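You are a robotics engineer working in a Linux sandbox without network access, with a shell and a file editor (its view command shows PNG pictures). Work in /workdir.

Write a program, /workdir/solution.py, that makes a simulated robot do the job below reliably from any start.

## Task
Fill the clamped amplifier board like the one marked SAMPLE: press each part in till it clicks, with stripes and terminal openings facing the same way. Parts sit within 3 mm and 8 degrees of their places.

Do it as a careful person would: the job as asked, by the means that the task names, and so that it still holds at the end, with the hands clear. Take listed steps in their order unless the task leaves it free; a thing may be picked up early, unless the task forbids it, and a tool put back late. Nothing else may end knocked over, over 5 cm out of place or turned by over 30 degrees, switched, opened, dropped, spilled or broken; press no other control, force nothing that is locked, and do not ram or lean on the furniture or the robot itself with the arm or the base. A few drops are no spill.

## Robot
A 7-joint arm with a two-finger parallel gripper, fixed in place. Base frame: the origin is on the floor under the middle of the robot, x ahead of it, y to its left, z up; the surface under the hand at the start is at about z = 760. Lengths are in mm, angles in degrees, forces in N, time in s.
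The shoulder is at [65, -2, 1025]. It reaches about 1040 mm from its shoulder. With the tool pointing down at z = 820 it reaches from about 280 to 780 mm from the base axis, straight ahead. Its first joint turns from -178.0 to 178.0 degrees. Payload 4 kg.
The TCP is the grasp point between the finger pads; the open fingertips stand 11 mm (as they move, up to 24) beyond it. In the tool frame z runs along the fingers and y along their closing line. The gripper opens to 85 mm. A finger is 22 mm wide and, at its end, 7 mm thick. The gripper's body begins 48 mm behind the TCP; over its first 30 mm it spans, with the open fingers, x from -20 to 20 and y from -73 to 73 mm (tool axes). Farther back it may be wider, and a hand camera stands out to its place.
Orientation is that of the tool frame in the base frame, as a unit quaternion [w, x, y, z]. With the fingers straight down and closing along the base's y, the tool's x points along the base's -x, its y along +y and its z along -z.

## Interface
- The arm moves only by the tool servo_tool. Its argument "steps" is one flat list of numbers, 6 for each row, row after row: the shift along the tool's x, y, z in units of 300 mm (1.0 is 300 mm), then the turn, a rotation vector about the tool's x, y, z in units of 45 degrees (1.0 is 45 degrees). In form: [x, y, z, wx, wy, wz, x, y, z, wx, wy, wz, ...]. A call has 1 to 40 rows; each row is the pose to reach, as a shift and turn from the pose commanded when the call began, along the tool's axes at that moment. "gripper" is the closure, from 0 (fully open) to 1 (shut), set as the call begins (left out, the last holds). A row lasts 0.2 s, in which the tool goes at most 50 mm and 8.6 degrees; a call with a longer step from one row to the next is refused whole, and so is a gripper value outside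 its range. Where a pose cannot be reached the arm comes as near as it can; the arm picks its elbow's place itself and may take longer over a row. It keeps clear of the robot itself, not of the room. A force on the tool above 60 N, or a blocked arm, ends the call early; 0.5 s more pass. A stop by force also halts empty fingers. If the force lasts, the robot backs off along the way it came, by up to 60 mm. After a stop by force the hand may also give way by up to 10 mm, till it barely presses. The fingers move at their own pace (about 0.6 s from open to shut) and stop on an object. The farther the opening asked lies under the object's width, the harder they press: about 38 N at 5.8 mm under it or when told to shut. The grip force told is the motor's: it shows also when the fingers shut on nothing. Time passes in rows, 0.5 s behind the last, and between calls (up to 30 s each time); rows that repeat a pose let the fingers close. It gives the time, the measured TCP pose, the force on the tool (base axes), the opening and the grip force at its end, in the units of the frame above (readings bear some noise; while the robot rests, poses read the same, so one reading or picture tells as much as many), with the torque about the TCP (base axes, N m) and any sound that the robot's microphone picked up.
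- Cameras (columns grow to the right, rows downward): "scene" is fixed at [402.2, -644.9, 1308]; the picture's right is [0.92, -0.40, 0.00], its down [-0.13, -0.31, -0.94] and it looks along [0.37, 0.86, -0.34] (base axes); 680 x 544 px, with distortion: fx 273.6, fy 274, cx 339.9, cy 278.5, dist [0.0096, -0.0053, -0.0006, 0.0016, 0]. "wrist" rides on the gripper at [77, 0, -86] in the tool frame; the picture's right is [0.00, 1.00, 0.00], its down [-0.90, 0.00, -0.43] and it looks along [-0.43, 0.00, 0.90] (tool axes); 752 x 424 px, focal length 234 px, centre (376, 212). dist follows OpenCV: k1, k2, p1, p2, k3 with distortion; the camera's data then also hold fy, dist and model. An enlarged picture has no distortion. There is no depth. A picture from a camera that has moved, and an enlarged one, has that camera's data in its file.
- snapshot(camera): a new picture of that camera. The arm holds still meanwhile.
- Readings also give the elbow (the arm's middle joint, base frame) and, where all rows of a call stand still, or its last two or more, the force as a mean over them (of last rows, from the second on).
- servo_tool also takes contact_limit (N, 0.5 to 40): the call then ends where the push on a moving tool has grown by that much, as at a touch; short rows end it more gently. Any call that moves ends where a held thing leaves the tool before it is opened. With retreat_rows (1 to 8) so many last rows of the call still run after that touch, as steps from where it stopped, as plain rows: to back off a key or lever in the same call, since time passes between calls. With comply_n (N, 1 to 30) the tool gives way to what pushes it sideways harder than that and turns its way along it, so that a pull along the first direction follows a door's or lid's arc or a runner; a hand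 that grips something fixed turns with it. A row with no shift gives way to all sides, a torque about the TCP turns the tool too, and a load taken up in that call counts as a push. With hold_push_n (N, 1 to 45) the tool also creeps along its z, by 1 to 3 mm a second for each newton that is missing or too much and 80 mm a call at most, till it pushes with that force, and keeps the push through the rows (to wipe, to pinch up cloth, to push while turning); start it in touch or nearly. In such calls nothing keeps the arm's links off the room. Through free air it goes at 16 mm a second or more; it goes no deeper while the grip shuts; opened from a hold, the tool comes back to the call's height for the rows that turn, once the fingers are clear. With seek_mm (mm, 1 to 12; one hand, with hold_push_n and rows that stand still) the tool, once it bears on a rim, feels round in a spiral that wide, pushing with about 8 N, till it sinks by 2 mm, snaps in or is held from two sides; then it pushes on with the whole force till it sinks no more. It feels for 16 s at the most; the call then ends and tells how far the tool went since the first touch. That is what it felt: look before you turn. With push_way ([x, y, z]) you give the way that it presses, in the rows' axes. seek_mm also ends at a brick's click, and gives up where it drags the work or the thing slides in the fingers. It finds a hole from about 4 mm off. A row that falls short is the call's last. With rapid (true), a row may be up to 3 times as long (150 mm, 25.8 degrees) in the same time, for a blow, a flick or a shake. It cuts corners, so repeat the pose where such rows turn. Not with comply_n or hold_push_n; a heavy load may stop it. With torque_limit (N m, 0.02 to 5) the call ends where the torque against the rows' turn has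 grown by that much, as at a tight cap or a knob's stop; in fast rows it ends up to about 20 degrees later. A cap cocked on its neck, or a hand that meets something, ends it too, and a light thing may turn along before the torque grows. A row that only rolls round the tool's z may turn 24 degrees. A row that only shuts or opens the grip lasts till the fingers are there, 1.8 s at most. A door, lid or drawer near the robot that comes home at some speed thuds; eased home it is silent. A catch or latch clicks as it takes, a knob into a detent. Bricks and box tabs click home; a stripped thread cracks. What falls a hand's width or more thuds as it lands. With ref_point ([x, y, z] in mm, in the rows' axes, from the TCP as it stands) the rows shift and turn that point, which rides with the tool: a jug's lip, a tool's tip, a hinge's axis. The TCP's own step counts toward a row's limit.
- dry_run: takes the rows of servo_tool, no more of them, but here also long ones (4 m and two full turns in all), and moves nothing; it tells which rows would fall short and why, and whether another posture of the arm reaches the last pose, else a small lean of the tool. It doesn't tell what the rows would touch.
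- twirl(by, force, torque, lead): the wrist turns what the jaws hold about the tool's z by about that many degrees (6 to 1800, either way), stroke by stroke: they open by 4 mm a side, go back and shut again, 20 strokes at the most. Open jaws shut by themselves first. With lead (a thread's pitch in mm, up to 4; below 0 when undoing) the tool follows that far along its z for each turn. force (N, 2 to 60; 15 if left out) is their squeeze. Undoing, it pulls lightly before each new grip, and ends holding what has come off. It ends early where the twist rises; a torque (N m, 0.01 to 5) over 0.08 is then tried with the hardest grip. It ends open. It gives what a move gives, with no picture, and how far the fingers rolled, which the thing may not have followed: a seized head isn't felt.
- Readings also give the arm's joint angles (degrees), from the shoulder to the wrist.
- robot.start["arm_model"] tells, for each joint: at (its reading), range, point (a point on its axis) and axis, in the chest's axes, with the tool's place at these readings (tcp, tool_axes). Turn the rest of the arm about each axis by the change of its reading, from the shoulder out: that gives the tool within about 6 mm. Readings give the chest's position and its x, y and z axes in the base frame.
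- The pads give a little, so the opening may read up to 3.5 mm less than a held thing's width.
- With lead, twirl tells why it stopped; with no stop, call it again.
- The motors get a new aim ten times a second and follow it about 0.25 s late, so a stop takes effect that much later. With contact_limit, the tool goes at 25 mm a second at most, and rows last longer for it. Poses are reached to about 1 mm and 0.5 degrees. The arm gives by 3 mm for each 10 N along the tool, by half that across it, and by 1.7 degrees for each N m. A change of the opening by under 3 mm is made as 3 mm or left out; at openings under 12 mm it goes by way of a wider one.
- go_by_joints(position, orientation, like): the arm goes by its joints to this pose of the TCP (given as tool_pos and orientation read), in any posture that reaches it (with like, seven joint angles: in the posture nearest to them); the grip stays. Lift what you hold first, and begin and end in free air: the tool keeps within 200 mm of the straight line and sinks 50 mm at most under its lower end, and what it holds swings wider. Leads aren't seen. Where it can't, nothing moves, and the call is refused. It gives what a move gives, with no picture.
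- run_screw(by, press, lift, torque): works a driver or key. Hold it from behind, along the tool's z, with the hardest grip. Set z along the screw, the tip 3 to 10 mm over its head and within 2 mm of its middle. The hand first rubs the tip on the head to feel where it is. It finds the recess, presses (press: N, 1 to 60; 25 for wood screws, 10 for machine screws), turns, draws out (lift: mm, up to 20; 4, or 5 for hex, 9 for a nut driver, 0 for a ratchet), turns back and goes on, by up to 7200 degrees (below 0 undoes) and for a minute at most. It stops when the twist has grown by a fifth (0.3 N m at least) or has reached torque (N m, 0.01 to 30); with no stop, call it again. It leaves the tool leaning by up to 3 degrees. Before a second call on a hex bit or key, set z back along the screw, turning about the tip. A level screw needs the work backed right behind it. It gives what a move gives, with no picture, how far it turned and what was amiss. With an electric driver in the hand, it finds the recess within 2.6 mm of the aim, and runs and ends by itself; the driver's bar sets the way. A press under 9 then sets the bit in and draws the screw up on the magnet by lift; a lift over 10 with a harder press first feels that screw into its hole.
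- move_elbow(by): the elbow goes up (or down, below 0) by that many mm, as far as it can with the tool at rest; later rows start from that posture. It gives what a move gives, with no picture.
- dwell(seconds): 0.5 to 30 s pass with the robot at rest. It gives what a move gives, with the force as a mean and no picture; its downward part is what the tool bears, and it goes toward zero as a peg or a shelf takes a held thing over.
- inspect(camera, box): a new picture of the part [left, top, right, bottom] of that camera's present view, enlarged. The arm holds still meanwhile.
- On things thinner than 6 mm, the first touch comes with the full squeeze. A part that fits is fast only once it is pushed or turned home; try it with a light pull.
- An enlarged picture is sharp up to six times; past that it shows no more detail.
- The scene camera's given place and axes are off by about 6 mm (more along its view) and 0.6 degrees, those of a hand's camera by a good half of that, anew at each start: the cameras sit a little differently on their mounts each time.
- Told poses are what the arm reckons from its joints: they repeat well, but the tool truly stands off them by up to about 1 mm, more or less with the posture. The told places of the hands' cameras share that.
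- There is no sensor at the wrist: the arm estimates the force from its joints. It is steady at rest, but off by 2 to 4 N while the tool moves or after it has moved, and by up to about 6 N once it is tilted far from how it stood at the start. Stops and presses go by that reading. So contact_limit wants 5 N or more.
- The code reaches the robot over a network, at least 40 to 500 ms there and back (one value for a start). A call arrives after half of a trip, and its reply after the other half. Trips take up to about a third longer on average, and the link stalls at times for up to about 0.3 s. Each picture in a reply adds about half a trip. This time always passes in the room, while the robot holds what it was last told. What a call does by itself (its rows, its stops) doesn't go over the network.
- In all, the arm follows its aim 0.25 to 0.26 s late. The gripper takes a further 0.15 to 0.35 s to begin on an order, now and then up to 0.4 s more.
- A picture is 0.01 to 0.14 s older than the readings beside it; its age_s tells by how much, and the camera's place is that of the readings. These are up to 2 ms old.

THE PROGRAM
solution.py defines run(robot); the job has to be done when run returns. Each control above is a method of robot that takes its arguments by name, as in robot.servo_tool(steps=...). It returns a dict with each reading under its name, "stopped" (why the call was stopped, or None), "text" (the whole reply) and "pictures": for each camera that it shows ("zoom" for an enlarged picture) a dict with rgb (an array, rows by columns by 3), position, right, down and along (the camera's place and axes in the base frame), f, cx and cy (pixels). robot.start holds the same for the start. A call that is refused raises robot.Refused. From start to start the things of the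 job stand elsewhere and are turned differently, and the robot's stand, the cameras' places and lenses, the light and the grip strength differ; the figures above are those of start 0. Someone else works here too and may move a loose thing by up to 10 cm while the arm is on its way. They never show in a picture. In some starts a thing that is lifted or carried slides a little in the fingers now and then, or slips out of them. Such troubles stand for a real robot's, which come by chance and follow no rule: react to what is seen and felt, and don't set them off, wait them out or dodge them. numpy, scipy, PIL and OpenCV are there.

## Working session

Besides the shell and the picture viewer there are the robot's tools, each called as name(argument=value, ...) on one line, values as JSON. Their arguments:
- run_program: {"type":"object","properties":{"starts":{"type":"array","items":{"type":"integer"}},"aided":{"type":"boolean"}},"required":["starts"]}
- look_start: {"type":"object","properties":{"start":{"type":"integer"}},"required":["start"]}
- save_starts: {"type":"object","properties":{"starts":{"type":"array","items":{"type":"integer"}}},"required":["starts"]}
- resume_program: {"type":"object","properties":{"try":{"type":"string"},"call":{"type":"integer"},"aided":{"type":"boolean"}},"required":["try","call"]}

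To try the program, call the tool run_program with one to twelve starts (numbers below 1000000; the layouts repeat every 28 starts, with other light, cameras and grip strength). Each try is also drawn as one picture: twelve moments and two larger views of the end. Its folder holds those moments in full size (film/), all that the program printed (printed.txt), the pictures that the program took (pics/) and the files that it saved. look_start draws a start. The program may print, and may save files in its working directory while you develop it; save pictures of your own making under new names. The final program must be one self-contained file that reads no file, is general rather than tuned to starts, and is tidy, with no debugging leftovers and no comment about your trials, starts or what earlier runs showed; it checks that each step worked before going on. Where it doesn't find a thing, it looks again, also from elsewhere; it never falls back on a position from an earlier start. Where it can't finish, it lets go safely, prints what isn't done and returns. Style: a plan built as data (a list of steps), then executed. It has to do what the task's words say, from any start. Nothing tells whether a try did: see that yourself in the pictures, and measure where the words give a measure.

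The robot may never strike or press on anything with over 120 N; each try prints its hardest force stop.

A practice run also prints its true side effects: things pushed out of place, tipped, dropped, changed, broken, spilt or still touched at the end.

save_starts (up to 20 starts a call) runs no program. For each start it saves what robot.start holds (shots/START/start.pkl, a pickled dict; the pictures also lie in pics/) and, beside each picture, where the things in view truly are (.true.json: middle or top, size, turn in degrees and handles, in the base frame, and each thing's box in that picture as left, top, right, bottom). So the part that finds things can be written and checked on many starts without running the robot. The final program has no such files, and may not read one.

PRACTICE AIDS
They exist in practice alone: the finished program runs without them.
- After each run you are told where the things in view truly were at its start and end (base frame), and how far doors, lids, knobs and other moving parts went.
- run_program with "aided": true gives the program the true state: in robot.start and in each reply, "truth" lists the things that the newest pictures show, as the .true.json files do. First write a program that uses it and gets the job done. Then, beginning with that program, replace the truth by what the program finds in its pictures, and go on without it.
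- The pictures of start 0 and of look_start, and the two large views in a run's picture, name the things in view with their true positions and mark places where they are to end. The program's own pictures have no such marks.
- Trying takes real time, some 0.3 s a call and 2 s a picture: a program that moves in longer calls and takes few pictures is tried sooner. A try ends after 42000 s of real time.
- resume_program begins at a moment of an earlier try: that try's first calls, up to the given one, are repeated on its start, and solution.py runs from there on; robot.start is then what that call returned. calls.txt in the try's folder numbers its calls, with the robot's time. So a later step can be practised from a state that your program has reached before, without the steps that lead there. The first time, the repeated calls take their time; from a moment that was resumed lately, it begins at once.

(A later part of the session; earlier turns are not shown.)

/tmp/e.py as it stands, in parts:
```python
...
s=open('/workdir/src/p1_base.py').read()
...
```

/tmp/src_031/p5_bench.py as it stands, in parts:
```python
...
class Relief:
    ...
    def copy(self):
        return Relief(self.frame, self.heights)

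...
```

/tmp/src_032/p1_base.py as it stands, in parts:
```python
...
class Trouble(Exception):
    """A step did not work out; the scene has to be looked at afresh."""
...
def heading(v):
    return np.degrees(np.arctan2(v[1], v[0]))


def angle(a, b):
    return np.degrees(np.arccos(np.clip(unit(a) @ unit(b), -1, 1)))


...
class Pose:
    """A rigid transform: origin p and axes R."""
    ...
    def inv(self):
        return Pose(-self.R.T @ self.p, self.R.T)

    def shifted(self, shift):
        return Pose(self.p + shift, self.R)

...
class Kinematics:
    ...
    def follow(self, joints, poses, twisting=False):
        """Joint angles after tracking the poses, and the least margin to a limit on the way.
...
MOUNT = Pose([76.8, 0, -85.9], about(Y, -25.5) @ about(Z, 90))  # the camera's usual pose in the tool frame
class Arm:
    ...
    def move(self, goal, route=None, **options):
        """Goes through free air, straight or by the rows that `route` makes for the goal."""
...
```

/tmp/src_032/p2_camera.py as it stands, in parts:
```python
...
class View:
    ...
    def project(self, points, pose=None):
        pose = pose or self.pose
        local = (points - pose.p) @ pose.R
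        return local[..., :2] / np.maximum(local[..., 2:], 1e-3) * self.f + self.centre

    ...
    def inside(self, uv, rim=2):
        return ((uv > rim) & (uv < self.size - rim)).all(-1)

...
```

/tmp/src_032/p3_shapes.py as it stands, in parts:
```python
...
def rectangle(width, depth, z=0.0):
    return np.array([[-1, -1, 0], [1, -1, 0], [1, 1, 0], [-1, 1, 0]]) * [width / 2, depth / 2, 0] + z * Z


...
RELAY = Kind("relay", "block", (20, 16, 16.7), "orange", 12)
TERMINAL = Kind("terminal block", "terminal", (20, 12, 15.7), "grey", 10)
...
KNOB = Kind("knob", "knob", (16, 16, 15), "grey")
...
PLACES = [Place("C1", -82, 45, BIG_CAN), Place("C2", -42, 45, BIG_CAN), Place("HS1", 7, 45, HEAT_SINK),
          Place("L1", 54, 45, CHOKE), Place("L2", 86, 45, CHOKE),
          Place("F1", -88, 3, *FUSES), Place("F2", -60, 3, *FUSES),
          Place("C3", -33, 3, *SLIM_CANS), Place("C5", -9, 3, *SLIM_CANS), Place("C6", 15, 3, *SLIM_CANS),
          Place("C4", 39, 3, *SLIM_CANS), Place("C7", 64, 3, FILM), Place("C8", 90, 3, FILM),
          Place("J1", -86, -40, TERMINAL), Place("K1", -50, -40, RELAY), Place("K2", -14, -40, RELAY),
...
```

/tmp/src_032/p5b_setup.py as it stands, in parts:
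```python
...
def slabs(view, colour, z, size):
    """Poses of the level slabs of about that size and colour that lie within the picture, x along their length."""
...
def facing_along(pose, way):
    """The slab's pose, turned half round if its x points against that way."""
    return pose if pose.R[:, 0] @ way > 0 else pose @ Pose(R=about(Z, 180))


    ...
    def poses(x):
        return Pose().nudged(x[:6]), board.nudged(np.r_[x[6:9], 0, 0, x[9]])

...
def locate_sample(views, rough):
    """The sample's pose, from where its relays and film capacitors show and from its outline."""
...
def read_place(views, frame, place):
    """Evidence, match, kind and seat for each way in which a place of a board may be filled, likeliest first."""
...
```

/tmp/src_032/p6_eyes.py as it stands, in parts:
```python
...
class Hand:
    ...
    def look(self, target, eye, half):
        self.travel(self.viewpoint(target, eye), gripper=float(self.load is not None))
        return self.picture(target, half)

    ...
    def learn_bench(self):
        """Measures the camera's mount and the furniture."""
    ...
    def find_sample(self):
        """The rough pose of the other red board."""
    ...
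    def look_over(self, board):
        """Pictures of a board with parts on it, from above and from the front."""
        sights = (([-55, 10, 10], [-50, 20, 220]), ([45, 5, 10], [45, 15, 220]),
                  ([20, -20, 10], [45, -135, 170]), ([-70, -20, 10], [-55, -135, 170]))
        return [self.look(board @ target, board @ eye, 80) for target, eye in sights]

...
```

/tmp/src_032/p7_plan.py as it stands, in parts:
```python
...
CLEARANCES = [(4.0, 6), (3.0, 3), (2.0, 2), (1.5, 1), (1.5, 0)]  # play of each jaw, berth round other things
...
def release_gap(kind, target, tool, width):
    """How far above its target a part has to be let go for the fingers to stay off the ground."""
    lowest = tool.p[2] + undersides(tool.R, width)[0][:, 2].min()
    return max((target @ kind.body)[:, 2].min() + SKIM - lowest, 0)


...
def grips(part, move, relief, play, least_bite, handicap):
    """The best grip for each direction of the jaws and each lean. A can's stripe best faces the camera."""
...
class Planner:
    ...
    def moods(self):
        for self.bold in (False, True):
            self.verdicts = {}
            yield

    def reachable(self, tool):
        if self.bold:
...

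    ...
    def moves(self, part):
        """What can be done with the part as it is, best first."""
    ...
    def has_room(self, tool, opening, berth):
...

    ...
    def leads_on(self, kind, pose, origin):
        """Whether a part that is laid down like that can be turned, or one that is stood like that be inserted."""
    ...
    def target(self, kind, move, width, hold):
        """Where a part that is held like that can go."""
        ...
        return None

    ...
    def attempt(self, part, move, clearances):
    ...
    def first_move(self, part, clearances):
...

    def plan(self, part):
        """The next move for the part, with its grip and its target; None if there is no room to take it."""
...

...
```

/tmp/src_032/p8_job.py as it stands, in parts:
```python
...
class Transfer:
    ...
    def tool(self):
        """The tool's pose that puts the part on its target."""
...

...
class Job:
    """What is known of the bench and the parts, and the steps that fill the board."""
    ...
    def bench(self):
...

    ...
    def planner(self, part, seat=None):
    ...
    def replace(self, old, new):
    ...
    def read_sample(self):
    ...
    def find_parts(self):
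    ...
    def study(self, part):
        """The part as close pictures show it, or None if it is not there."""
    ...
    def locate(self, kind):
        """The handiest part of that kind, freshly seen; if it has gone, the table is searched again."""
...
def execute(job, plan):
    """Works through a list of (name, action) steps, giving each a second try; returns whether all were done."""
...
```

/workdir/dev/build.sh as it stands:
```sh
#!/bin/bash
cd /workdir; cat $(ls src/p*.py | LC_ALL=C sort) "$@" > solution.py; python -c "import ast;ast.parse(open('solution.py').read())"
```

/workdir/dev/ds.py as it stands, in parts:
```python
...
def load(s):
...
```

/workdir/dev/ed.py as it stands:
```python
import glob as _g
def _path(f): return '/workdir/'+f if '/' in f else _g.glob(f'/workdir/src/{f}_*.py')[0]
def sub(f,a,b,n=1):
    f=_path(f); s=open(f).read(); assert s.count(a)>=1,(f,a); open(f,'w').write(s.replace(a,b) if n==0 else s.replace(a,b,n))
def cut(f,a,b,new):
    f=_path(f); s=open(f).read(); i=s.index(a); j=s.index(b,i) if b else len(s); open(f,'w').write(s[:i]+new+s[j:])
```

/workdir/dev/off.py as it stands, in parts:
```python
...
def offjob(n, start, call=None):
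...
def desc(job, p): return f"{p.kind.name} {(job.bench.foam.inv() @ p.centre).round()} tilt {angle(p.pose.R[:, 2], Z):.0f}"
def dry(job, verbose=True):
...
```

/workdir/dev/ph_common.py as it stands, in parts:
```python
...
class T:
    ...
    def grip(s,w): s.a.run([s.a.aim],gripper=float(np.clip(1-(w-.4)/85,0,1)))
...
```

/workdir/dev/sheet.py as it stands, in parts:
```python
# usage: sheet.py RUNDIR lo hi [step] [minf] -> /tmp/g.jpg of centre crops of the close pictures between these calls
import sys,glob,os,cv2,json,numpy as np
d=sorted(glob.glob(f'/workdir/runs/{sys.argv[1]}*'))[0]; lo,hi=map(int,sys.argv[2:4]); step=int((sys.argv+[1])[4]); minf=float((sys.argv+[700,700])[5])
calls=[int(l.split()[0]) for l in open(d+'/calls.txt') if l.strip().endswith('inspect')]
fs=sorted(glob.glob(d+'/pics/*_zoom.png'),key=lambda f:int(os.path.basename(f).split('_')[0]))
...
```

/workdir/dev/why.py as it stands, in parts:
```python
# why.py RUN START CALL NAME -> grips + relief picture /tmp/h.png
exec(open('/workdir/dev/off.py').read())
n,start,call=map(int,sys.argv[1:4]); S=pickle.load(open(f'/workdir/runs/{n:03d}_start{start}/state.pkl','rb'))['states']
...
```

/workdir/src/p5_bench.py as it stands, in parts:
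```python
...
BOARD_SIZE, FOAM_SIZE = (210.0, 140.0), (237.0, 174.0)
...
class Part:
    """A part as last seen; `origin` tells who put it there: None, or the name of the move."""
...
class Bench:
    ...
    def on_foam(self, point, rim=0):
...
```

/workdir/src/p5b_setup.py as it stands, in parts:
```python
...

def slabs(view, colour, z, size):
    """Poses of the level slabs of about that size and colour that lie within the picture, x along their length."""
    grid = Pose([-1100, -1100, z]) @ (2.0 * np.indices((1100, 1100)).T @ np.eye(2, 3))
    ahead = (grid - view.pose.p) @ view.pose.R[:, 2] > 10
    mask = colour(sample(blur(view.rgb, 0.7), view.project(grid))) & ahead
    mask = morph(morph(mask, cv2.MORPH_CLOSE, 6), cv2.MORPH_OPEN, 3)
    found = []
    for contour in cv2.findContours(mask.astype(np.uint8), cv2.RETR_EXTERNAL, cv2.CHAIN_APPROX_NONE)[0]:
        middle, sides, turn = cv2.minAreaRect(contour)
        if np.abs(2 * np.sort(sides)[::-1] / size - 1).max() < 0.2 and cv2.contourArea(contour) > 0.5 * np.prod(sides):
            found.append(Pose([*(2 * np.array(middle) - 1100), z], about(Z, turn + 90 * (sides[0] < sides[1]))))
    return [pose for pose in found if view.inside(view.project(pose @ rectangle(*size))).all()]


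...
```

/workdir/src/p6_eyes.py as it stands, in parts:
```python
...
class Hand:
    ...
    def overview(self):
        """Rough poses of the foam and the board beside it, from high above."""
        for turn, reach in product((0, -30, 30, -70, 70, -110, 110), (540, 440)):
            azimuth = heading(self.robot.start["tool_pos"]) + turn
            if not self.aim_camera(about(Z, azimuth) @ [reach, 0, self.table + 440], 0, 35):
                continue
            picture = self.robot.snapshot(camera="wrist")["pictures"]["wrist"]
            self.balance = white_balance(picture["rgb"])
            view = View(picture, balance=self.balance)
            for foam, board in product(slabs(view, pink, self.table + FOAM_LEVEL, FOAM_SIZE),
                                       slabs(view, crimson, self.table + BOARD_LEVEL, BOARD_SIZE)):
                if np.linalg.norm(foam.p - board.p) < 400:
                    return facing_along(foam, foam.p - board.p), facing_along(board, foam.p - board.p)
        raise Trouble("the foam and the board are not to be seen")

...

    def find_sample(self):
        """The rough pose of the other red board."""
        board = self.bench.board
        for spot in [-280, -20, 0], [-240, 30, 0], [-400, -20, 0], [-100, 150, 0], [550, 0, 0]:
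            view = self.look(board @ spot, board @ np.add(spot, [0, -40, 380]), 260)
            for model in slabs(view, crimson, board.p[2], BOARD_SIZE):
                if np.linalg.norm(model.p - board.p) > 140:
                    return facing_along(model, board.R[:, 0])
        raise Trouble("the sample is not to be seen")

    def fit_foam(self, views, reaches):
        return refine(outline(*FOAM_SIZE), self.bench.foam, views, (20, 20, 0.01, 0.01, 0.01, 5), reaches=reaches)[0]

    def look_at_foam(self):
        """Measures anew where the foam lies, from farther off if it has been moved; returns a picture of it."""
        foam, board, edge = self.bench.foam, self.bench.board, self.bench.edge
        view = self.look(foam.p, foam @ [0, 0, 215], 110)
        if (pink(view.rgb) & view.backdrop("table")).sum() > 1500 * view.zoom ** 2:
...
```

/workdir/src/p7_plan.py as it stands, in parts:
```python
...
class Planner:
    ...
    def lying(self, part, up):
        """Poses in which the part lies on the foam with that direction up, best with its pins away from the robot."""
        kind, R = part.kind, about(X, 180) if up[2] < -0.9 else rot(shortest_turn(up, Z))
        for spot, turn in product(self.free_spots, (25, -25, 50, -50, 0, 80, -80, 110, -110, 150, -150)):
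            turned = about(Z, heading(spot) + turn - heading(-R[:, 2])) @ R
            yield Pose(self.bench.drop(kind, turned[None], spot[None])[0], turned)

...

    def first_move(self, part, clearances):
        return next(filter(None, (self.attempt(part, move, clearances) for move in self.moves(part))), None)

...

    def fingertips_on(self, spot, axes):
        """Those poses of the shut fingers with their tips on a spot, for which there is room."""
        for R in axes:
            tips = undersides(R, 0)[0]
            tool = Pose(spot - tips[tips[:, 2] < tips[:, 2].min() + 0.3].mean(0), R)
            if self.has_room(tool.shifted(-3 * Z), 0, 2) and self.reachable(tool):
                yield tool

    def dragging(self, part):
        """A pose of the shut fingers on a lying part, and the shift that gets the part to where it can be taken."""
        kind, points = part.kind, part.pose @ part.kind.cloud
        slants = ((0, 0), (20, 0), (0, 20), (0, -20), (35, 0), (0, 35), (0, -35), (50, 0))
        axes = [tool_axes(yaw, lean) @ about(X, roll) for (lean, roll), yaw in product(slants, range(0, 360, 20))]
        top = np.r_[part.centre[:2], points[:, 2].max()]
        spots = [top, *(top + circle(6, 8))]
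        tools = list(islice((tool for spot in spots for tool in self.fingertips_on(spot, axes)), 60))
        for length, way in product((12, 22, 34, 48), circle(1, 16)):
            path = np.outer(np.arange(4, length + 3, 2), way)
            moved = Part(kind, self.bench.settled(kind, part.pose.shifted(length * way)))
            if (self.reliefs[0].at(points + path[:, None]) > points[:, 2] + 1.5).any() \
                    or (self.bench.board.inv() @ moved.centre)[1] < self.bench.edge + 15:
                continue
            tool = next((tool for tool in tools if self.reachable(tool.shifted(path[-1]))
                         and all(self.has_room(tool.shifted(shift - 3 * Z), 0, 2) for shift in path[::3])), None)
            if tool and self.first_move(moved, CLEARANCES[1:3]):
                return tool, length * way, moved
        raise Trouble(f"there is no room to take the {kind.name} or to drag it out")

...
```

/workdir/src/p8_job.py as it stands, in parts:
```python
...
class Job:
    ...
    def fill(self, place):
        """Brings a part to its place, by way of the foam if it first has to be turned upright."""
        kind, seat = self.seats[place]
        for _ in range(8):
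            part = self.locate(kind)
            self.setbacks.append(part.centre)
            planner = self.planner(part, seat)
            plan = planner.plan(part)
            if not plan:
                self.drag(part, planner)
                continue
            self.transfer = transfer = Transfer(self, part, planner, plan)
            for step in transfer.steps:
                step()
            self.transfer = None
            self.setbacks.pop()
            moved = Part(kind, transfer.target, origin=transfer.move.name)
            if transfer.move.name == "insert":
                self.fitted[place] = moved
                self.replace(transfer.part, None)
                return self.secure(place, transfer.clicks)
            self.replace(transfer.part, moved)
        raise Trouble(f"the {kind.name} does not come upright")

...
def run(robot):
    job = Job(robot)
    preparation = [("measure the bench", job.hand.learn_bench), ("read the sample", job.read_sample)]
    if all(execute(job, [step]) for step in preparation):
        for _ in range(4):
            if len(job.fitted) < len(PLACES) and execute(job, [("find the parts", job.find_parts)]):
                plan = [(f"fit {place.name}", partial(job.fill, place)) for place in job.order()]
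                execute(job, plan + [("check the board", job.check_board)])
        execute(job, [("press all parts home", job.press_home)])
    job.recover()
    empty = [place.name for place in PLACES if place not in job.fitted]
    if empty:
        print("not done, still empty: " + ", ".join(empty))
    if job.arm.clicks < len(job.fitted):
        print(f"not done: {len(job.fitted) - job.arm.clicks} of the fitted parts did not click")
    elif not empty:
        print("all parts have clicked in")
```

View /tmp/g.jpg

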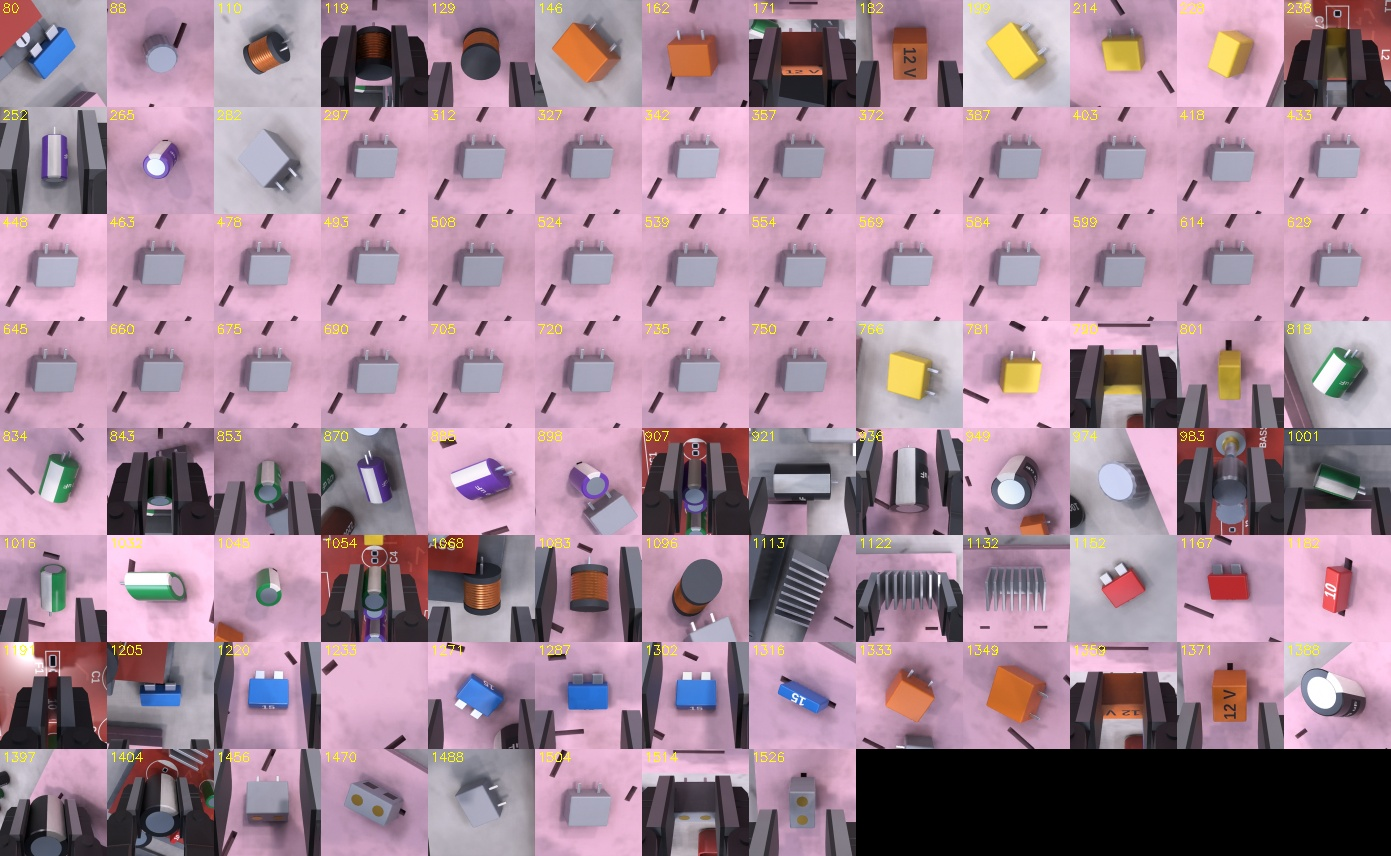

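```bash
cd /workdir; cat > dev/replay.py <<'E'
# offline replay of an untraced run: pictures come from the record, motion is ideal
exec(open('/workdir/dev/off.py').read())
import json
class Replay:
    class Refused(Exception): pass
    def __init__(s,name):
        s.dir=glob.glob(f'/workdir/runs/{name}')[0]; n=int(name.split('start')[1])
        s.start=pickle.load(open(f'/workdir/shots/{n if os.path.exists(f"/workdir/shots/{n}") else n%28}/start.pkl','rb'))
        s.calls=[int(l.split()[0]) for l in open(s.dir+'/calls.txt') if l.strip().endswith(('inspect','snapshot'))]
        s.files=sorted((f for f in glob.glob(s.dir+'/pics/*.png') if not os.path.basename(f).startswith('000')),key=lambda f:int(os.path.basename(f).split('_')[0])); s.i=0; s.op=85.
    def seek(s,call): s.i=s.calls.index(call)
    def pic(s):
        f=s.files[s.i]; s.i+=1; p=json.load(open(f[:-3]+'json')); p['rgb']=cv2.imread(f)[...,::-1].copy(); return {'pictures':{'zoom':p,'wrist':p}}
    def inspect(s,**k): return s.pic()
    snapshot=inspect
def replayjob(name):
    r=Replay(name); job=Job(r); arm=job.arm
    def run(poses,**o):
        arm.joints=arm.kinematics.follow(arm.joints,poses[::2]+poses[-1:])[0]; arm.aim=arm.pose=poses[-1]; arm.reading=arm.pose.p
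    arm.run=run; arm.adjust=lambda cam: cam@MOUNT.inv()
    return r,job
E
cat > /tmp/a.py <<'E'
exec(open('/workdir/dev/replay.py').read())
r,job=replayjob('033_start4056')
job.hand.learn_bench(); job.read_sample(); print(r.calls[r.i]); job.find_parts(); print(r.calls[r.i],[c for c in r.calls if 270<c<320])
for p in job.parts: print(desc(job,p),round(p.score,2))
job.hand.robot=None; job.mishaps=None; job.arm.robot=None; job.arm.run=job.arm.adjust=None
pickle.dump(job,open('/tmp/job4056.pkl','wb'))
E
ls shots | tr '\n' ' '; timeout 550 python /tmp/a.py
```

```text
0 1 10 11 12 13 14 15 16 17 18 19 2 20 21 22 23 24 25 26 27 3 4 5 6 7 8 9 42
84 [272, 280, 282, 284, 286, 295, 297, 299, 301, 310, 312, 314, 316]
relay [  2. -41.   9.] tilt 0 0.93
large capacitor [116. 102.  -1.] tilt 90 0.78
choke [184.  61.  -5.] tilt 90 0.77
relay [-145. -119.   -5.] tilt 90 0.77
film capacitor [ 112. -112.   -8.] tilt 90 0.77
knob [-50.  98.  -6.] tilt 0 0.75
film capacitor [ 182. -113.   -8.] tilt 90 0.73
knob [11.  8.  7.] tilt 0 0.73
purple capacitor [-85. 104.  -7.] tilt 90 0.71
purple capacitor [  18. -124.   -7.] tilt 90 0.71
red fuse [201.   3. -11.] tilt 90 0.71
terminal block [158. -48.  -7.] tilt 90 0.69
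heat sink [-128.  -15.    5.] tilt 25 0.67
green capacitor [-129.   33.   -7.] tilt 91 0.65
green capacitor [ -76. -113.   -7.] tilt 90 0.65
terminal block [ -30. -118.   -7.] tilt 90 0.63
choke [-160.  -70.    1.] tilt 90 0.87
large capacitor [ 6. 61. 18.] tilt 0 0.67
blue fuse [-144.   81.   -9.] tilt 116 0.67
```

save_starts(starts=[4056,2091])

```text
shots/4056: start.pkl, pics/000_scene.true.json, pics/000_wrist.true.json
shots/2091: start.pkl, pics/000_scene.true.json, pics/000_wrist.true.json
```

```bash
cd /workdir; cat > /tmp/a.py <<'E'
exec(open('/workdir/dev/replay.py').read())
r,job=replayjob('033_start4056')
job.hand.learn_bench(); job.read_sample(); job.find_parts()
job.parts=[p for p in job.parts if not (p.kind in (RELAY,KNOB) and job.bench.on_foam(p.centre))]
seat=job.seats[[p for p in PLACES if p.name=='J1'][0]][1]
part=min((p for p in job.parts if p.kind is TERMINAL),key=job.awkwardness)
r.seek(280)
for k in range(3):
    print('call',r.calls[r.i]); part=job.locate(TERMINAL); print(desc(job,part),part.score,part.origin,part.pose.R[2].round(2),'slots',len(job.slots),'strays',len(job.strays))
    pl=job.planner(part,seat); move,grip,target=pl.plan(part); print(move.name,grip.merit,pl.bold,job.bench.foam.inv()@target.p,target.R[2].round(2))
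    pl=job.planner(part,seat)
    for m in pl.moves(part):
        g=[q for rank,(play,berth) in enumerate(CLEARANCES) for q in grips(part,m,pl.reliefs[berth],play,1.8,.1*rank)]
        print('  ',m.name,m.least,len(g),[(round(q.merit,2),pl.reachable(q.tool)) for q in sorted(g,key=lambda q:-q.merit)[:5]])
    job.replace(part,Part(TERMINAL,target,origin=move.name)); r.i+=1
E
timeout 550 python /tmp/a.py
```

```text
call 280
terminal block [157. -49.  -7.] tilt 90 0.834800080229198 None [-0.  1.  0.] slots 16 strays 2002
lay 0.8831538308146449 False [-67.2  -0.8   6. ] [-0.  1.  0.]
   stand 0.2 20 [(np.float64(0.24), False), (np.float64(0.2), False), (np.float64(0.18), False), (np.float64(0.16), False), (np.float64(0.14), False)]
   lay -inf 872 [(np.float64(0.88), np.True_), (np.float64(0.88), np.True_), (np.float64(0.78), np.True_), (np.float64(0.78), np.True_), (np.float64(0.68), np.True_)]
call 295
terminal block [-24.   8.   6.] tilt 90 0.7364314872428573 None [-0.  1.  0.] slots 16 strays 0
lay 0.8941391463844792 False [-67.2  -0.8   6. ] [-0.  1.  0.]
   stand 0.2 12 [(np.float64(0.19), np.True_), (np.float64(0.18), np.True_), (np.float64(0.09), np.True_), (np.float64(0.08), np.True_), (np.float64(-0.01), np.True_)]
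   lay -inf 779 [(np.float64(0.89), np.True_), (np.float64(0.89), np.True_), (np.float64(0.79), np.True_), (np.float64(0.79), np.True_), (np.float64(0.69), np.True_)]
call 524
terminal block [-23.   9.   6.] tilt 90 0.8278549817521306 None [-0.  1.  0.] slots 15 strays 0
lay 0.896358761162881 False [-28.8   7.2   6. ] [ 0.  1. -0.]
   stand 0.2 15 [(np.float64(0.19), np.True_), (np.float64(0.18), np.True_), (np.float64(0.09), np.True_), (np.float64(0.08), np.True_), (np.float64(-0.01), np.True_)]
   lay -inf 775 [(np.float64(0.9), np.True_), (np.float64(0.9), np.True_), (np.float64(0.8), np.True_), (np.float64(0.8), np.True_), (np.float64(0.7), np.True_)]
```

```bash
cd /workdir; cat > /tmp/a.py <<'E'
exec(open('/workdir/dev/replay.py').read())
r,job=replayjob('033_start4056')
job.hand.learn_bench(); job.read_sample(); job.find_parts()
job.parts=[p for p in job.parts if not (p.kind in (RELAY,KNOB) and job.bench.on_foam(p.centre))]
seat=job.seats[[p for p in PLACES if p.name=='J1'][0]][1]
part=min((p for p in job.parts if p.kind is TERMINAL),key=job.awkwardness)
r.seek(297); q=job.study(Part(TERMINAL,Pose(job.bench.foam@[-24,8,6],part.pose.R)@Pose(-TERMINAL.middle))); q.origin='lay'; job.replace(part,q)
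for c in (295,310,325):
    r.seek(c); part=job.locate(TERMINAL); print(c,desc(job,part),part.score,part.origin,part.pose.R[2].round(3),'slots',len(job.slots),'strays',len(job.strays))
    pl=job.planner(part,seat); move,grip,target=pl.plan(part); print(move.name,grip.merit,pl.bold,job.bench.foam.inv()@target.p,target.R[2].round(2))
    pl=job.planner(part,seat)
    for m in pl.moves(part)[:1]:
        g=[q for rank,(play,berth) in enumerate(CLEARANCES) for q in grips(part,m,pl.reliefs[berth],play,1.8,.1*rank)]
        print('  ',m.name,m.least,len(g),[(round(float(q.merit),2),bool(pl.reachable(q.tool)),pl.target(TERMINAL,m,q.width,q.tool.inv()@part.pose) is not None) for q in sorted(g,key=lambda q:-q.merit)[:6]])
    print('  z',part.centre[2]-job.bench.foam.p[2], [ (job.bench.foam.inv()@s).round().tolist()[:2] for s,_ in job.slots])
E
timeout 550 python /tmp/a.py; sed -n 293,312p runs/033_start4056/calls.txt | tr '\n' ';'
```

```text
295 terminal block [-24.   9.   5.] tilt 90 0.7361540013820722 lay [-0.  1.  0.] slots 16 strays 1783
lay 0.8597406593856309 False [-67.2  -0.8   6. ] [-0.  1.  0.]
   stand -0.3 10 [(0.16, True, False), (0.14, True, False), (0.06, True, False), (0.04, True, False), (-0.04, True, False), (-0.06, True, False)]
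  z 5.26608267931033 [[-1.0, -67.0], [-96.0, -66.0], [-49.0, -66.0], [47.0, -25.0], [-49.0, -24.0], [-1.0, -25.0], [-96.0, -24.0], [47.0, 17.0], [-48.0, 18.0], [-0.0, 17.0], [-95.0, 18.0], [-45.0, 61.0], [-95.0, 62.0], [96.0, -25.0], [96.0, 17.0], [76.0, 61.0]]
310 terminal block [-24.   9.   5.] tilt 90 0.7278120561902627 lay [0. 1. 0.] slots 16 strays 1783
lay 0.871010102129106 False [-67.2  -0.8   6. ] [0. 1. 0.]
   stand -0.3 10 [(0.17, True, False), (0.15, True, False), (0.07, True, False), (0.05, True, False), (-0.03, True, False), (-0.05, True, False)]
  z 5.4663763019866565 [[-49.0, -66.0], [-1.0, -67.0], [-96.0, -66.0], [47.0, -25.0], [-49.0, -24.0], [-1.0, -25.0], [-96.0, -24.0], [-1.0, 17.0], [47.0, 17.0], [-95.0, 18.0], [-48.0, 17.0], [-95.0, 62.0], [-45.0, 61.0], [96.0, -25.0], [96.0, 17.0], [76.0, 61.0]]
325 terminal block [-24.   8.   6.] tilt 90 0.7019484814961193 lay [0. 1. 0.] slots 16 strays 1782
lay 0.8898270677437999 False [-67.2  -0.8   6. ] [0. 1. 0.]
   stand -0.3 10 [(0.18, True, False), (0.17, True, False), (0.08, True, False), (0.07, True, False), (-0.02, True, False), (-0.03, True, False)]
  z 5.863979527517131 [[-1.0, -66.0], [-49.0, -66.0], [-96.0, -66.0], [47.0, -25.0], [-1.0, -25.0], [-49.0, -24.0], [-96.0, -24.0], [47.0, 17.0], [-0.0, 17.0], [-95.0, 18.0], [-48.0, 18.0], [-45.0, 62.0], [-95.0, 62.0], [96.0, -25.0], [96.0, 17.0], [76.0, 61.0]]
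293 734.3 s servo_tool;294 737.1 s servo_tool;295 737.4 s inspect;296 740.2 s servo_tool;297 740.5 s inspect;298 743.0 s servo_tool;299 743.3 s inspect;300 751.5 s servo_tool;301 751.8 s inspect;302 756.0 s servo_tool;303 757.4 s servo_tool;304 758.7 s servo_tool;305 760.8 s servo_tool;306 764.7 s servo_tool;307 766.1 s servo_tool;308 768.5 s servo_tool;309 771.5 s servo_tool;310 771.8 s inspect;311 774.6 s servo_tool;312 774.9 s inspect;
```

```bash
cd /workdir; cat > /tmp/a.py <<'E'
exec(open('/workdir/dev/replay.py').read())
r,job=replayjob('033_start4056')
job.hand.learn_bench(); job.read_sample(); job.find_parts()
job.parts=[p for p in job.parts if not (p.kind in (KNOB,) and job.bench.on_foam(p.centre))]
seat=job.seats[[p for p in PLACES if p.name=='J1'][0]][1]
part=min((p for p in job.parts if p.kind is TERMINAL),key=job.awkwardness)
r.seek(297); q=job.study(Part(TERMINAL,Pose(job.bench.foam@[-24,8,6],part.pose.R)@Pose(-TERMINAL.middle))); q.origin='lay'; job.replace(part,q)
F=lambda p:(job.bench.foam.inv()@p).round()
for c in (295,):
    r.seek(c); part=job.locate(TERMINAL); print(c,desc(job,part),part.score,part.origin,part.pose.R[2].round(3),'slots',len(job.slots),'strays',len(job.strays))
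    pl=job.planner(part,seat); move,grip,target=pl.plan(part); print(move.name,grip.merit,pl.bold,job.bench.foam.inv()@target.p,target.R[2].round(2))
    for P in (part,Part(TERMINAL,target,origin='lay')):
      pl=job.planner(part,seat); m=pl.moves(P)[0]
      g=[q for rank,(play,berth) in enumerate(CLEARANCES[:2]) for q in grips(P,m,pl.reliefs[berth],play,1.8,.1*rank)]
      for q in sorted(g,key=lambda q:-q.merit)[:4]:
        hold=q.tool.inv()@P.pose; s=''
        for t in m.targets(pl):
            tool=t@hold.inv(); gap=release_gap(TERMINAL,t,tool,q.width)
            s+=' '+('g' if gap>3.2 else '')+('' if pl.has_room(tool.shifted(gap*Z),q.width+8,3) else 'r')+('' if pl.reachable(tool) else 'k')+('' if pl.leads_on(TERMINAL,t,'stand') else 'L')+'.'
        print(round(q.merit,2),round(angle(q.tool.R[:,2],-Z)),round(q.width,1),round(gap,2),s)
    print([F(t.p)[:2].tolist() for t in m.targets(pl)[::2]])
E
timeout 550 python /tmp/a.py
```

```text
295 terminal block [-24.   9.   5.] tilt 90 0.7361540013820722 lay [-0.  1.  0.] slots 16 strays 0
lay 0.8597406593856309 False [-16.8  11.1   6. ] [-0.  1.  0.]
0.16 50 20.0 0  k. k. rk. k. rk. rk. k. k. rk. k. k. k. k. k. rk. kL. rk. k. rk. k.
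0.14 45 20.0 0.71  k. k. rk. k. rk. rk. k. k. rk. k. rk. k. rk. k. rk. kL. rk. k. rk. k.
0.06 50 20.0 0  k. k. rk. k. rk. rk. k. k. rk. k. k. k. k. k. rk. kL. rk. k. rk. k.
0.04 45 20.0 0.71  k. k. rk. k. rk. rk. k. k. rk. k. rk. k. rk. k. rk. kL. rk. k. rk. k.
0.19 50 20.0 2.02  k. k. rk. k. rk. rk. k. k. rk. k. k. k. k. k. rk. kL. rk. k. rk. k.
0.18 45 20.0 2.23  k. k. rk. k. rk. rk. k. k. rk. k. rk. k. rk. k. rk. kL. rk. k. rk. k.
0.09 50 20.0 2.02  k. k. rk. k. rk. rk. k. k. rk. k. k. k. k. k. rk. kL. rk. k. rk. k.
0.08 45 20.0 2.23  k. k. rk. k. rk. rk. k. k. rk. k. rk. k. rk. k. rk. kL. rk. k. rk. k.
[[47.0, -25.0], [76.0, 61.0], [-96.0, -24.0], [-49.0, -66.0], [-0.0, 17.0], [-96.0, -66.0], [96.0, -25.0], [-1.0, -67.0], [-48.0, 18.0], [-95.0, 62.0]]
```

```bash
cd /workdir; cat > /tmp/e.py <<'E'
exec(open('/workdir/dev/ed.py').read())
cut('p7',"    def first_move(self","    def fingertips_on",'''    def first_move(self, part, moves, clearances):
        return next(filter(None, (self.attempt(part, move, clearances) for move in moves)), None)

    def plan(self, part, impatient=False):
        """The next move for the part, with its grip and its target; None if there is no room to take it.

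        If impatient, it rather turns the part boldly than lays it down once more.
        """
        for _ in self.moods():
            moves = self.moves(part)
            plan = self.first_move(part, moves[:-1] if impatient and not self.bold else moves, CLEARANCES)
            if plan:
                return plan
        return None

''')
sub('p7',"self.first_move(moved, CLEARANCES[1:3])","self.first_move(moved, self.moves(moved), CLEARANCES[1:3])")
sub('p7',"""        for spot, turn in product(self.free_spots, (25, -25, 50, -50, 0, 80, -80, 110, -110, 150, -150)):
""","""        spots = [spot for spot in self.free_spots if not part.origin or np.linalg.norm(spot - part.centre) > 20]
        for spot, turn in product(spots, (25, -25, 50, -50, 0, 80, -80, 110, -110, 150, -150)):
""")
sub('p8',"""        for _ in range(8):
            part = self.locate(kind)""","""        for count in range(8):
            part = self.locate(kind)""")
sub('p8',"plan = planner.plan(part)","plan = planner.plan(part, impatient=count > 1 and not part.upright)")
sub('p5b','''    """Poses of the level slabs of about that size and colour that lie within the picture, x along their length."""''','''    """Poses of the level slabs of about that size and colour, x along their length; `whole` ones are not cut off."""''')
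sub('p5b',"def slabs(view, colour, z, size):","def slabs(view, colour, z, size, whole=True):")
sub('p5b',"if view.inside(view.project(pose @ rectangle(*size))).all()]","if not whole or view.inside(view.project(pose @ rectangle(*size))).all()]")
cut('p6',"    def find_sample","    def fit_foam",'''    def find_sample(self):
        """The rough pose of the other red board: from a picture that shows all of it, or else most of it."""
        board, views = self.bench.board, []

        def seen(view, whole):
            return [facing_along(model, board.R[:, 0]) for model in slabs(view, crimson, board.p[2], BOARD_SIZE, whole)
                    if np.linalg.norm(model.p - board.p) > 140]
        for spot in [-280, -20, 0], [-240, 30, 0], [-400, -20, 0], [-100, 150, 0], [550, 0, 0]:
            views.append(self.look(board @ spot, board @ np.add(spot, [0, -40, 380]), 260))
            for model in seen(views[-1], True):
                return model
        for view in views:
            for model in seen(view, False):
                return model
        raise Trouble("the sample is not to be seen")

''')
sub('p8',"if all(execute(job, [step]) for step in preparation):","if all(execute(job, [step]) or execute(job, [step]) for step in preparation):")
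E
python /tmp/e.py; awk 'length>120{print FILENAME":"FNR": "length}' src/*.py
cat > /tmp/a.py <<'E'
exec(open('/workdir/dev/replay.py').read())
r,job=replayjob('033_start4056')
job.hand.learn_bench(); job.read_sample(); job.find_parts()
job.parts=[p for p in job.parts if not (p.kind in (KNOB,) and job.bench.on_foam(p.centre))]
seat=job.seats[[p for p in PLACES if p.name=='J1'][0]][1]
part=min((p for p in job.parts if p.kind is TERMINAL),key=job.awkwardness)
r.seek(297); q=job.study(Part(TERMINAL,Pose(job.bench.foam@[-24,8,6],part.pose.R)@Pose(-TERMINAL.middle))); q.origin='lay'; job.replace(part,q)
r.seek(295); part=job.locate(TERMINAL)
for imp in (False,True):
    pl=job.planner(part,seat); move,grip,target=pl.plan(part,imp); print(move.name,grip.merit,angle(grip.tool.R[:,2],-Z),pl.bold,job.bench.foam.inv()@target.p)
r,job=replayjob('033_start2091'); job.hand.learn_bench(); m=job.hand.find_sample(); print('rough',job.bench.board.inv()@m.p,heading((job.bench.board.inv()@m).R[:,0]))
r.seek(35); views=job.hand.look_over(m); mm=locate_sample(views,m); print(job.bench.board.inv()@mm.p,heading((job.bench.board.inv()@mm).R[:,0]),np.median([read_place(views,mm,p)[0][1] for p in PLACES]))
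E
timeout 550 python /tmp/a.py
```

```text
lay 0.8597406593856309 0.0891313775462108 False [-67.2  -0.8   6. ]
stand 0.16302381134484673 50.000058173054384 True [ 47.1 -25.    0. ]
rough [-263.1  -47.4    0. ] 1.8150004102726571
[-263.4  -36.9   -0. ] 1.2264211686726711 0.635282206656691
```

```bash
cd /workdir; cat > /tmp/a.py <<'E'
exec(open('/workdir/dev/off.py').read())
for s in map(int,sys.argv[1:]):
    job=offjob(32,s); print(s,dry(job,False),flush=True)
E
(timeout 560 python /tmp/a.py 42 115 > /tmp/r1.txt 2>&1 &); timeout 560 python /tmp/a.py 118 139; sleep 15; cat /tmp/r1.txt; dev/build.sh; cp solution.py /tmp/final_v2.py; python -c "print([(n,n%28) for n in (5042,6027,7008,8017, 9000,10026,11007,12024,13015,14021,15033,16028)])"
```

```text
118 []
139 []
42 []
115 []
[(5042, 2), (6027, 7), (7008, 8), (8017, 9), (9000, 12), (10026, 2), (11007, 3), (12024, 12), (13015, 23), (14021, 21), (15033, 25), (16028, 12)]
```

run_program(starts=[5042,6027,7008,8017])

```text
start 5042: the program ran to its end; ended at 2532 s after 1049 calls; force stops 0; side effects: none; picture: runs/035_start5042/film.png
truly, at the start (base frame, mm): red plug fuse middle [653.0, 149.0, 763.0], turned 25.0 degrees; blue plug fuse middle [439.0, 408.0, 763.0], turned 168.0 degrees; yellow film capacitor middle [461.0, 436.0, 765.0], turned 153.0 degrees; yellow film capacitor middle [522.0, 174.0, 765.0], turned 26.0 degrees; grey terminal block middle [349.0, 370.0, 771.0], turned 97.0 degrees; grey terminal block middle [576.0, 100.0, 766.0], turned -12.0 degrees; orange relay middle [577.0, 399.0, 768.0], turned 14.0 degrees; orange relay middle [579.0, 158.0, 768.0], turned 4.0 degrees; copper choke middle [639.0, 239.0, 773.0], turned -45.0 degrees; copper choke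 middle [332.0, 298.0, 769.0], turned -86.0 degrees; slim green capacitor middle [541.0, 124.0, 766.0], turned 60.0 degrees; slim green capacitor middle [696.0, 190.0, 766.0], turned 123.0 degrees; slim purple capacitor middle [394.0, 290.0, 766.0], turned -116.0 degrees; slim purple capacitor middle [496.0, 480.0, 766.0], turned 16.0 degrees; heat sink middle [693.0, 272.0, 771.0], turned 120.0 degrees; large black capacitor middle [486.0, 189.0, 772.0], turned 51.0 degrees
truly, at the end (base frame, mm): red plug fuse middle [284.0, 571.0, 786.0], turned -45.0 degrees; blue plug fuse middle [304.0, 552.0, 786.0], turned 135.0 degrees; yellow film capacitor middle [410.0, 446.0, 788.0], turned 136.0 degrees; yellow film capacitor middle [392.0, 464.0, 788.0], turned -45.0 degrees; grey terminal block middle [331.0, 463.0, 788.0], turned -45.0 degrees; grey terminal block middle [255.0, 540.0, 788.0], turned -45.0 degrees; orange relay middle [306.0, 489.0, 788.0], turned -45.0 degrees; orange relay middle [281.0, 514.0, 788.0], turned -45.0 degrees; copper choke middle [437.0, 478.0, 789.0], turned -44.0 degrees; copper choke middle [414.0, 501.0, 789.0], turned -45.0 degrees; slim green capacitor middle [323.0, 533.0, 790.0], turned -44.0 degrees; slim green capacitor middle [374.0, 482.0, 790.0], turned -45.0 degrees; slim purple capacitor middle [357.0, 499.0, 790.0], turned -45.0 degrees; slim purple capacitor middle [340.0, 516.0, 790.0], turned -45.0 degrees; heat sink middle [381.0, 534.0, 795.0], turned 135.0 degrees; large black capacitor middle [346.0, 569.0, 798.0], turned -45.0 degrees
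fit F2: the blue fuse is no longer where it was
all parts have clicked in

start 6027: the program ran to its end; ended at 2677 s after 1028 calls; force stops 0; side effects: none; picture: runs/035_start6027/film.png
truly, at the start (base frame, mm): red plug fuse middle [366.0, 369.0, 763.0], turned -155.0 degrees; blue plug fuse middle [533.0, 199.0, 763.0], turned -160.0 degrees; yellow film capacitor middle [589.0, 434.0, 765.0], turned 48.0 degrees; yellow film capacitor middle [812.0, 329.0, 765.0], turned 95.0 degrees; grey terminal block middle [491.0, 336.0, 769.0], turned -46.0 degrees; grey terminal block middle [658.0, 119.0, 766.0], turned 20.0 degrees; orange relay middle [631.0, 85.0, 768.0], turned -106.0 degrees; orange relay middle [496.0, 238.0, 768.0], turned 5.0 degrees; copper choke middle [597.0, 132.0, 769.0], turned -23.0 degrees; copper choke middle [557.0, 153.0, 769.0], turned 128.0 degrees; slim green capacitor middle [545.0, 387.0, 768.0], turned -45.0 degrees; slim green capacitor middle [787.0, 231.0, 766.0], turned 85.0 degrees; slim purple capacitor middle [747.0, 65.0, 766.0], turned -157.0 degrees; slim purple capacitor middle [452.0, 259.0, 766.0], turned -110.0 degrees; heat sink middle [811.0, 176.0, 771.0], turned -23.0 degrees; large black capacitor middle [692.0, 382.0, 772.0], turned 31.0 degrees
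truly, at the end (base frame, mm): red plug fuse middle [390.0, 536.0, 786.0], turned 135.0 degrees; blue plug fuse middle [410.0, 516.0, 786.0], turned -45.0 degrees; yellow film capacitor middle [498.0, 429.0, 788.0], turned -45.0 degrees; yellow film capacitor middle [516.0, 410.0, 788.0], turned -44.0 degrees; grey terminal block middle [438.0, 428.0, 788.0], turned -45.0 degrees; grey terminal block middle [361.0, 504.0, 788.0], turned -45.0 degrees; orange relay middle [412.0, 453.0, 788.0], turned -45.0 degrees; orange relay middle [387.0, 479.0, 788.0], turned -45.0 degrees; copper choke middle [543.0, 443.0, 789.0], turned 136.0 degrees; copper choke middle [520.0, 465.0, 789.0], turned -45.0 degrees; slim green capacitor middle [480.0, 446.0, 790.0], turned -42.0 degrees; slim green capacitor middle [429.0, 497.0, 790.0], turned -42.0 degrees; slim purple capacitor middle [463.0, 463.0, 790.0], turned -43.0 degrees; slim purple capacitor middle [446.0, 480.0, 790.0], turned -42.0 degrees; heat sink middle [487.0, 499.0, 795.0], turned 135.0 degrees; large black capacitor middle [452.0, 533.0, 798.0], turned -43.0 degrees
fit C7: there is no room to take the film capacitor
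fit C8: there is no room to take the film capacitor
all parts have clicked in

start 7008: the program ran to its end; ended at 2550 s after 1129 calls; force stops 0; side effects: none; picture: runs/035_start7008/film.png
truly, at the start (base frame, mm): red plug fuse middle [559.0, 132.0, 763.0], turned 125.0 degrees; blue plug fuse middle [395.0, 237.0, 763.0], turned 42.0 degrees; yellow film capacitor middle [461.0, 188.0, 765.0], turned -93.0 degrees; yellow film capacitor middle [510.0, 413.0, 765.0], turned 134.0 degrees; grey terminal block middle [415.0, 312.0, 766.0], turned -42.0 degrees; grey terminal block middle [432.0, 207.0, 766.0], turned -80.0 degrees; orange relay middle [585.0, 367.0, 780.0], turned -135.0 degrees; orange relay middle [688.0, 194.0, 768.0], turned 91.0 degrees; copper choke middle [512.0, 145.0, 769.0], turned 148.0 degrees; copper choke middle [686.0, 292.0, 769.0], turned -21.0 degrees; slim green capacitor middle [604.0, 117.0, 766.0], turned 16.0 degrees; slim green capacitor middle [322.0, 364.0, 766.0], turned 27.0 degrees; slim purple capacitor middle [712.0, 149.0, 766.0], turned -150.0 degrees; slim purple capacitor middle [629.0, 64.0, 766.0], turned -128.0 degrees; heat sink middle [682.0, 99.0, 771.0], turned -8.0 degrees; large black capacitor middle [485.0, 392.0, 772.0], turned -132.0 degrees
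truly, at the end (base frame, mm): red plug fuse middle [319.0, 536.0, 786.0], turned -45.0 degrees; blue plug fuse middle [339.0, 516.0, 786.0], turned -45.0 degrees; yellow film capacitor middle [427.0, 429.0, 788.0], turned 135.0 degrees; yellow film capacitor middle [445.0, 410.0, 788.0], turned 135.0 degrees; grey terminal block middle [367.0, 428.0, 788.0], turned -45.0 degrees; grey terminal block middle [290.0, 504.0, 788.0], turned -45.0 degrees; orange relay middle [341.0, 453.0, 788.0], turned 135.0 degrees; orange relay middle [316.0, 479.0, 788.0], turned 135.0 degrees; copper choke middle [450.0, 465.0, 789.0], turned 134.0 degrees; copper choke middle [472.0, 443.0, 789.0], turned -45.0 degrees; slim green capacitor middle [358.0, 497.0, 790.0], turned -45.0 degrees; slim green capacitor middle [409.0, 446.0, 790.0], turned -44.0 degrees; slim purple capacitor middle [392.0, 463.0, 790.0], turned -45.0 degrees; slim purple capacitor middle [375.0, 481.0, 790.0], turned -45.0 degrees; heat sink middle [416.0, 499.0, 795.0], turned -45.0 degrees; large black capacitor middle [382.0, 533.0, 798.0], turned -45.0 degrees
fit C8: there is no room to take the film capacitor
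fit C8: there is no room to take the film capacitor
all parts have clicked in

start 8017: the program ran to its end; ended at 3454 s after 1503 calls; force stops 0; side effects: none; picture: runs/035_start8017/film.png
truly, at the start (base frame, mm): red plug fuse middle [397.0, 275.0, 763.0], turned -24.0 degrees; blue plug fuse middle [537.0, 441.0, 763.0], turned -90.0 degrees; yellow film capacitor middle [717.0, 215.0, 765.0], turned 39.0 degrees; yellow film capacitor middle [580.0, 401.0, 765.0], turned 114.0 degrees; grey terminal block middle [706.0, 256.0, 766.0], turned -143.0 degrees; grey terminal block middle [592.0, 111.0, 766.0], turned -148.0 degrees; orange relay middle [479.0, 209.0, 768.0], turned 115.0 degrees; orange relay middle [478.0, 508.0, 768.0], turned -92.0 degrees; copper choke middle [680.0, 295.0, 769.0], turned 55.0 degrees; copper choke middle [411.0, 376.0, 769.0], turned -10.0 degrees; slim green capacitor middle [651.0, 121.0, 766.0], turned -154.0 degrees; slim green capacitor middle [362.0, 305.0, 766.0], turned 5.0 degrees; slim purple capacitor middle [447.0, 423.0, 766.0], turned 5.0 degrees; slim purple capacitor middle [506.0, 231.0, 782.0], turned -135.0 degrees; heat sink middle [636.0, 215.0, 771.0], turned -137.0 degrees; large black capacitor middle [514.0, 491.0, 772.0], turned 48.0 degrees
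truly, at the end (base frame, mm): red plug fuse middle [284.0, 571.0, 786.0], turned -45.0 degrees; blue plug fuse middle [304.0, 552.0, 786.0], turned -44.0 degrees; yellow film capacitor middle [392.0, 464.0, 788.0], turned -45.0 degrees; yellow film capacitor middle [410.0, 446.0, 788.0], turned -45.0 degrees; grey terminal block middle [331.0, 463.0, 788.0], turned -46.0 degrees; grey terminal block middle [255.0, 540.0, 788.0], turned -45.0 degrees; orange relay middle [306.0, 489.0, 788.0], turned -45.0 degrees; orange relay middle [281.0, 514.0, 788.0], turned -45.0 degrees; copper choke middle [414.0, 501.0, 789.0], turned 134.0 degrees; copper choke middle [437.0, 478.0, 789.0], turned 135.0 degrees; slim green capacitor middle [323.0, 533.0, 790.0], turned -44.0 degrees; slim green capacitor middle [374.0, 482.0, 790.0], turned -46.0 degrees; slim purple capacitor middle [340.0, 516.0, 790.0], turned -43.0 degrees; slim purple capacitor middle [357.0, 499.0, 790.0], turned -45.0 degrees; heat sink middle [608.0, 295.0, 789.0], turned 134.0 degrees; large black capacitor middle [318.0, 597.0, 798.0], turned -45.0 degrees
fit J1: the arm was stopped on its way: stopped in row 10: the held thing left the tool; the commanded pose is now the measured one
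fit J2: the arm was stopped on its way: stopped in row 10: the held thing left the tool; the commanded pose is now the measured one
fit HS1: the heat sink does not sit still in the fingers
fit HS1: the heat sink does not sit still in the fingers
fit C5: the purple capacitor has something in the fingers' way
fit F2: the arm was stopped on its way: stopped in row 15: the held thing left the tool; the commanded pose is now the measured one
fit HS1: there is no room to take the heat sink
fit HS1: there is no room to take the heat sink
fit HS1: there is no room to take the heat sink
fit HS1: there is no room to take the heat sink
fit HS1: there is no room to take the heat sink
fit HS1: there is no room to take the heat sink
not done, still empty: HS1
```

```bash
cd /workdir; python dev/sheet.py 035_start8017 80 1503 3 500
```

```text
92
```

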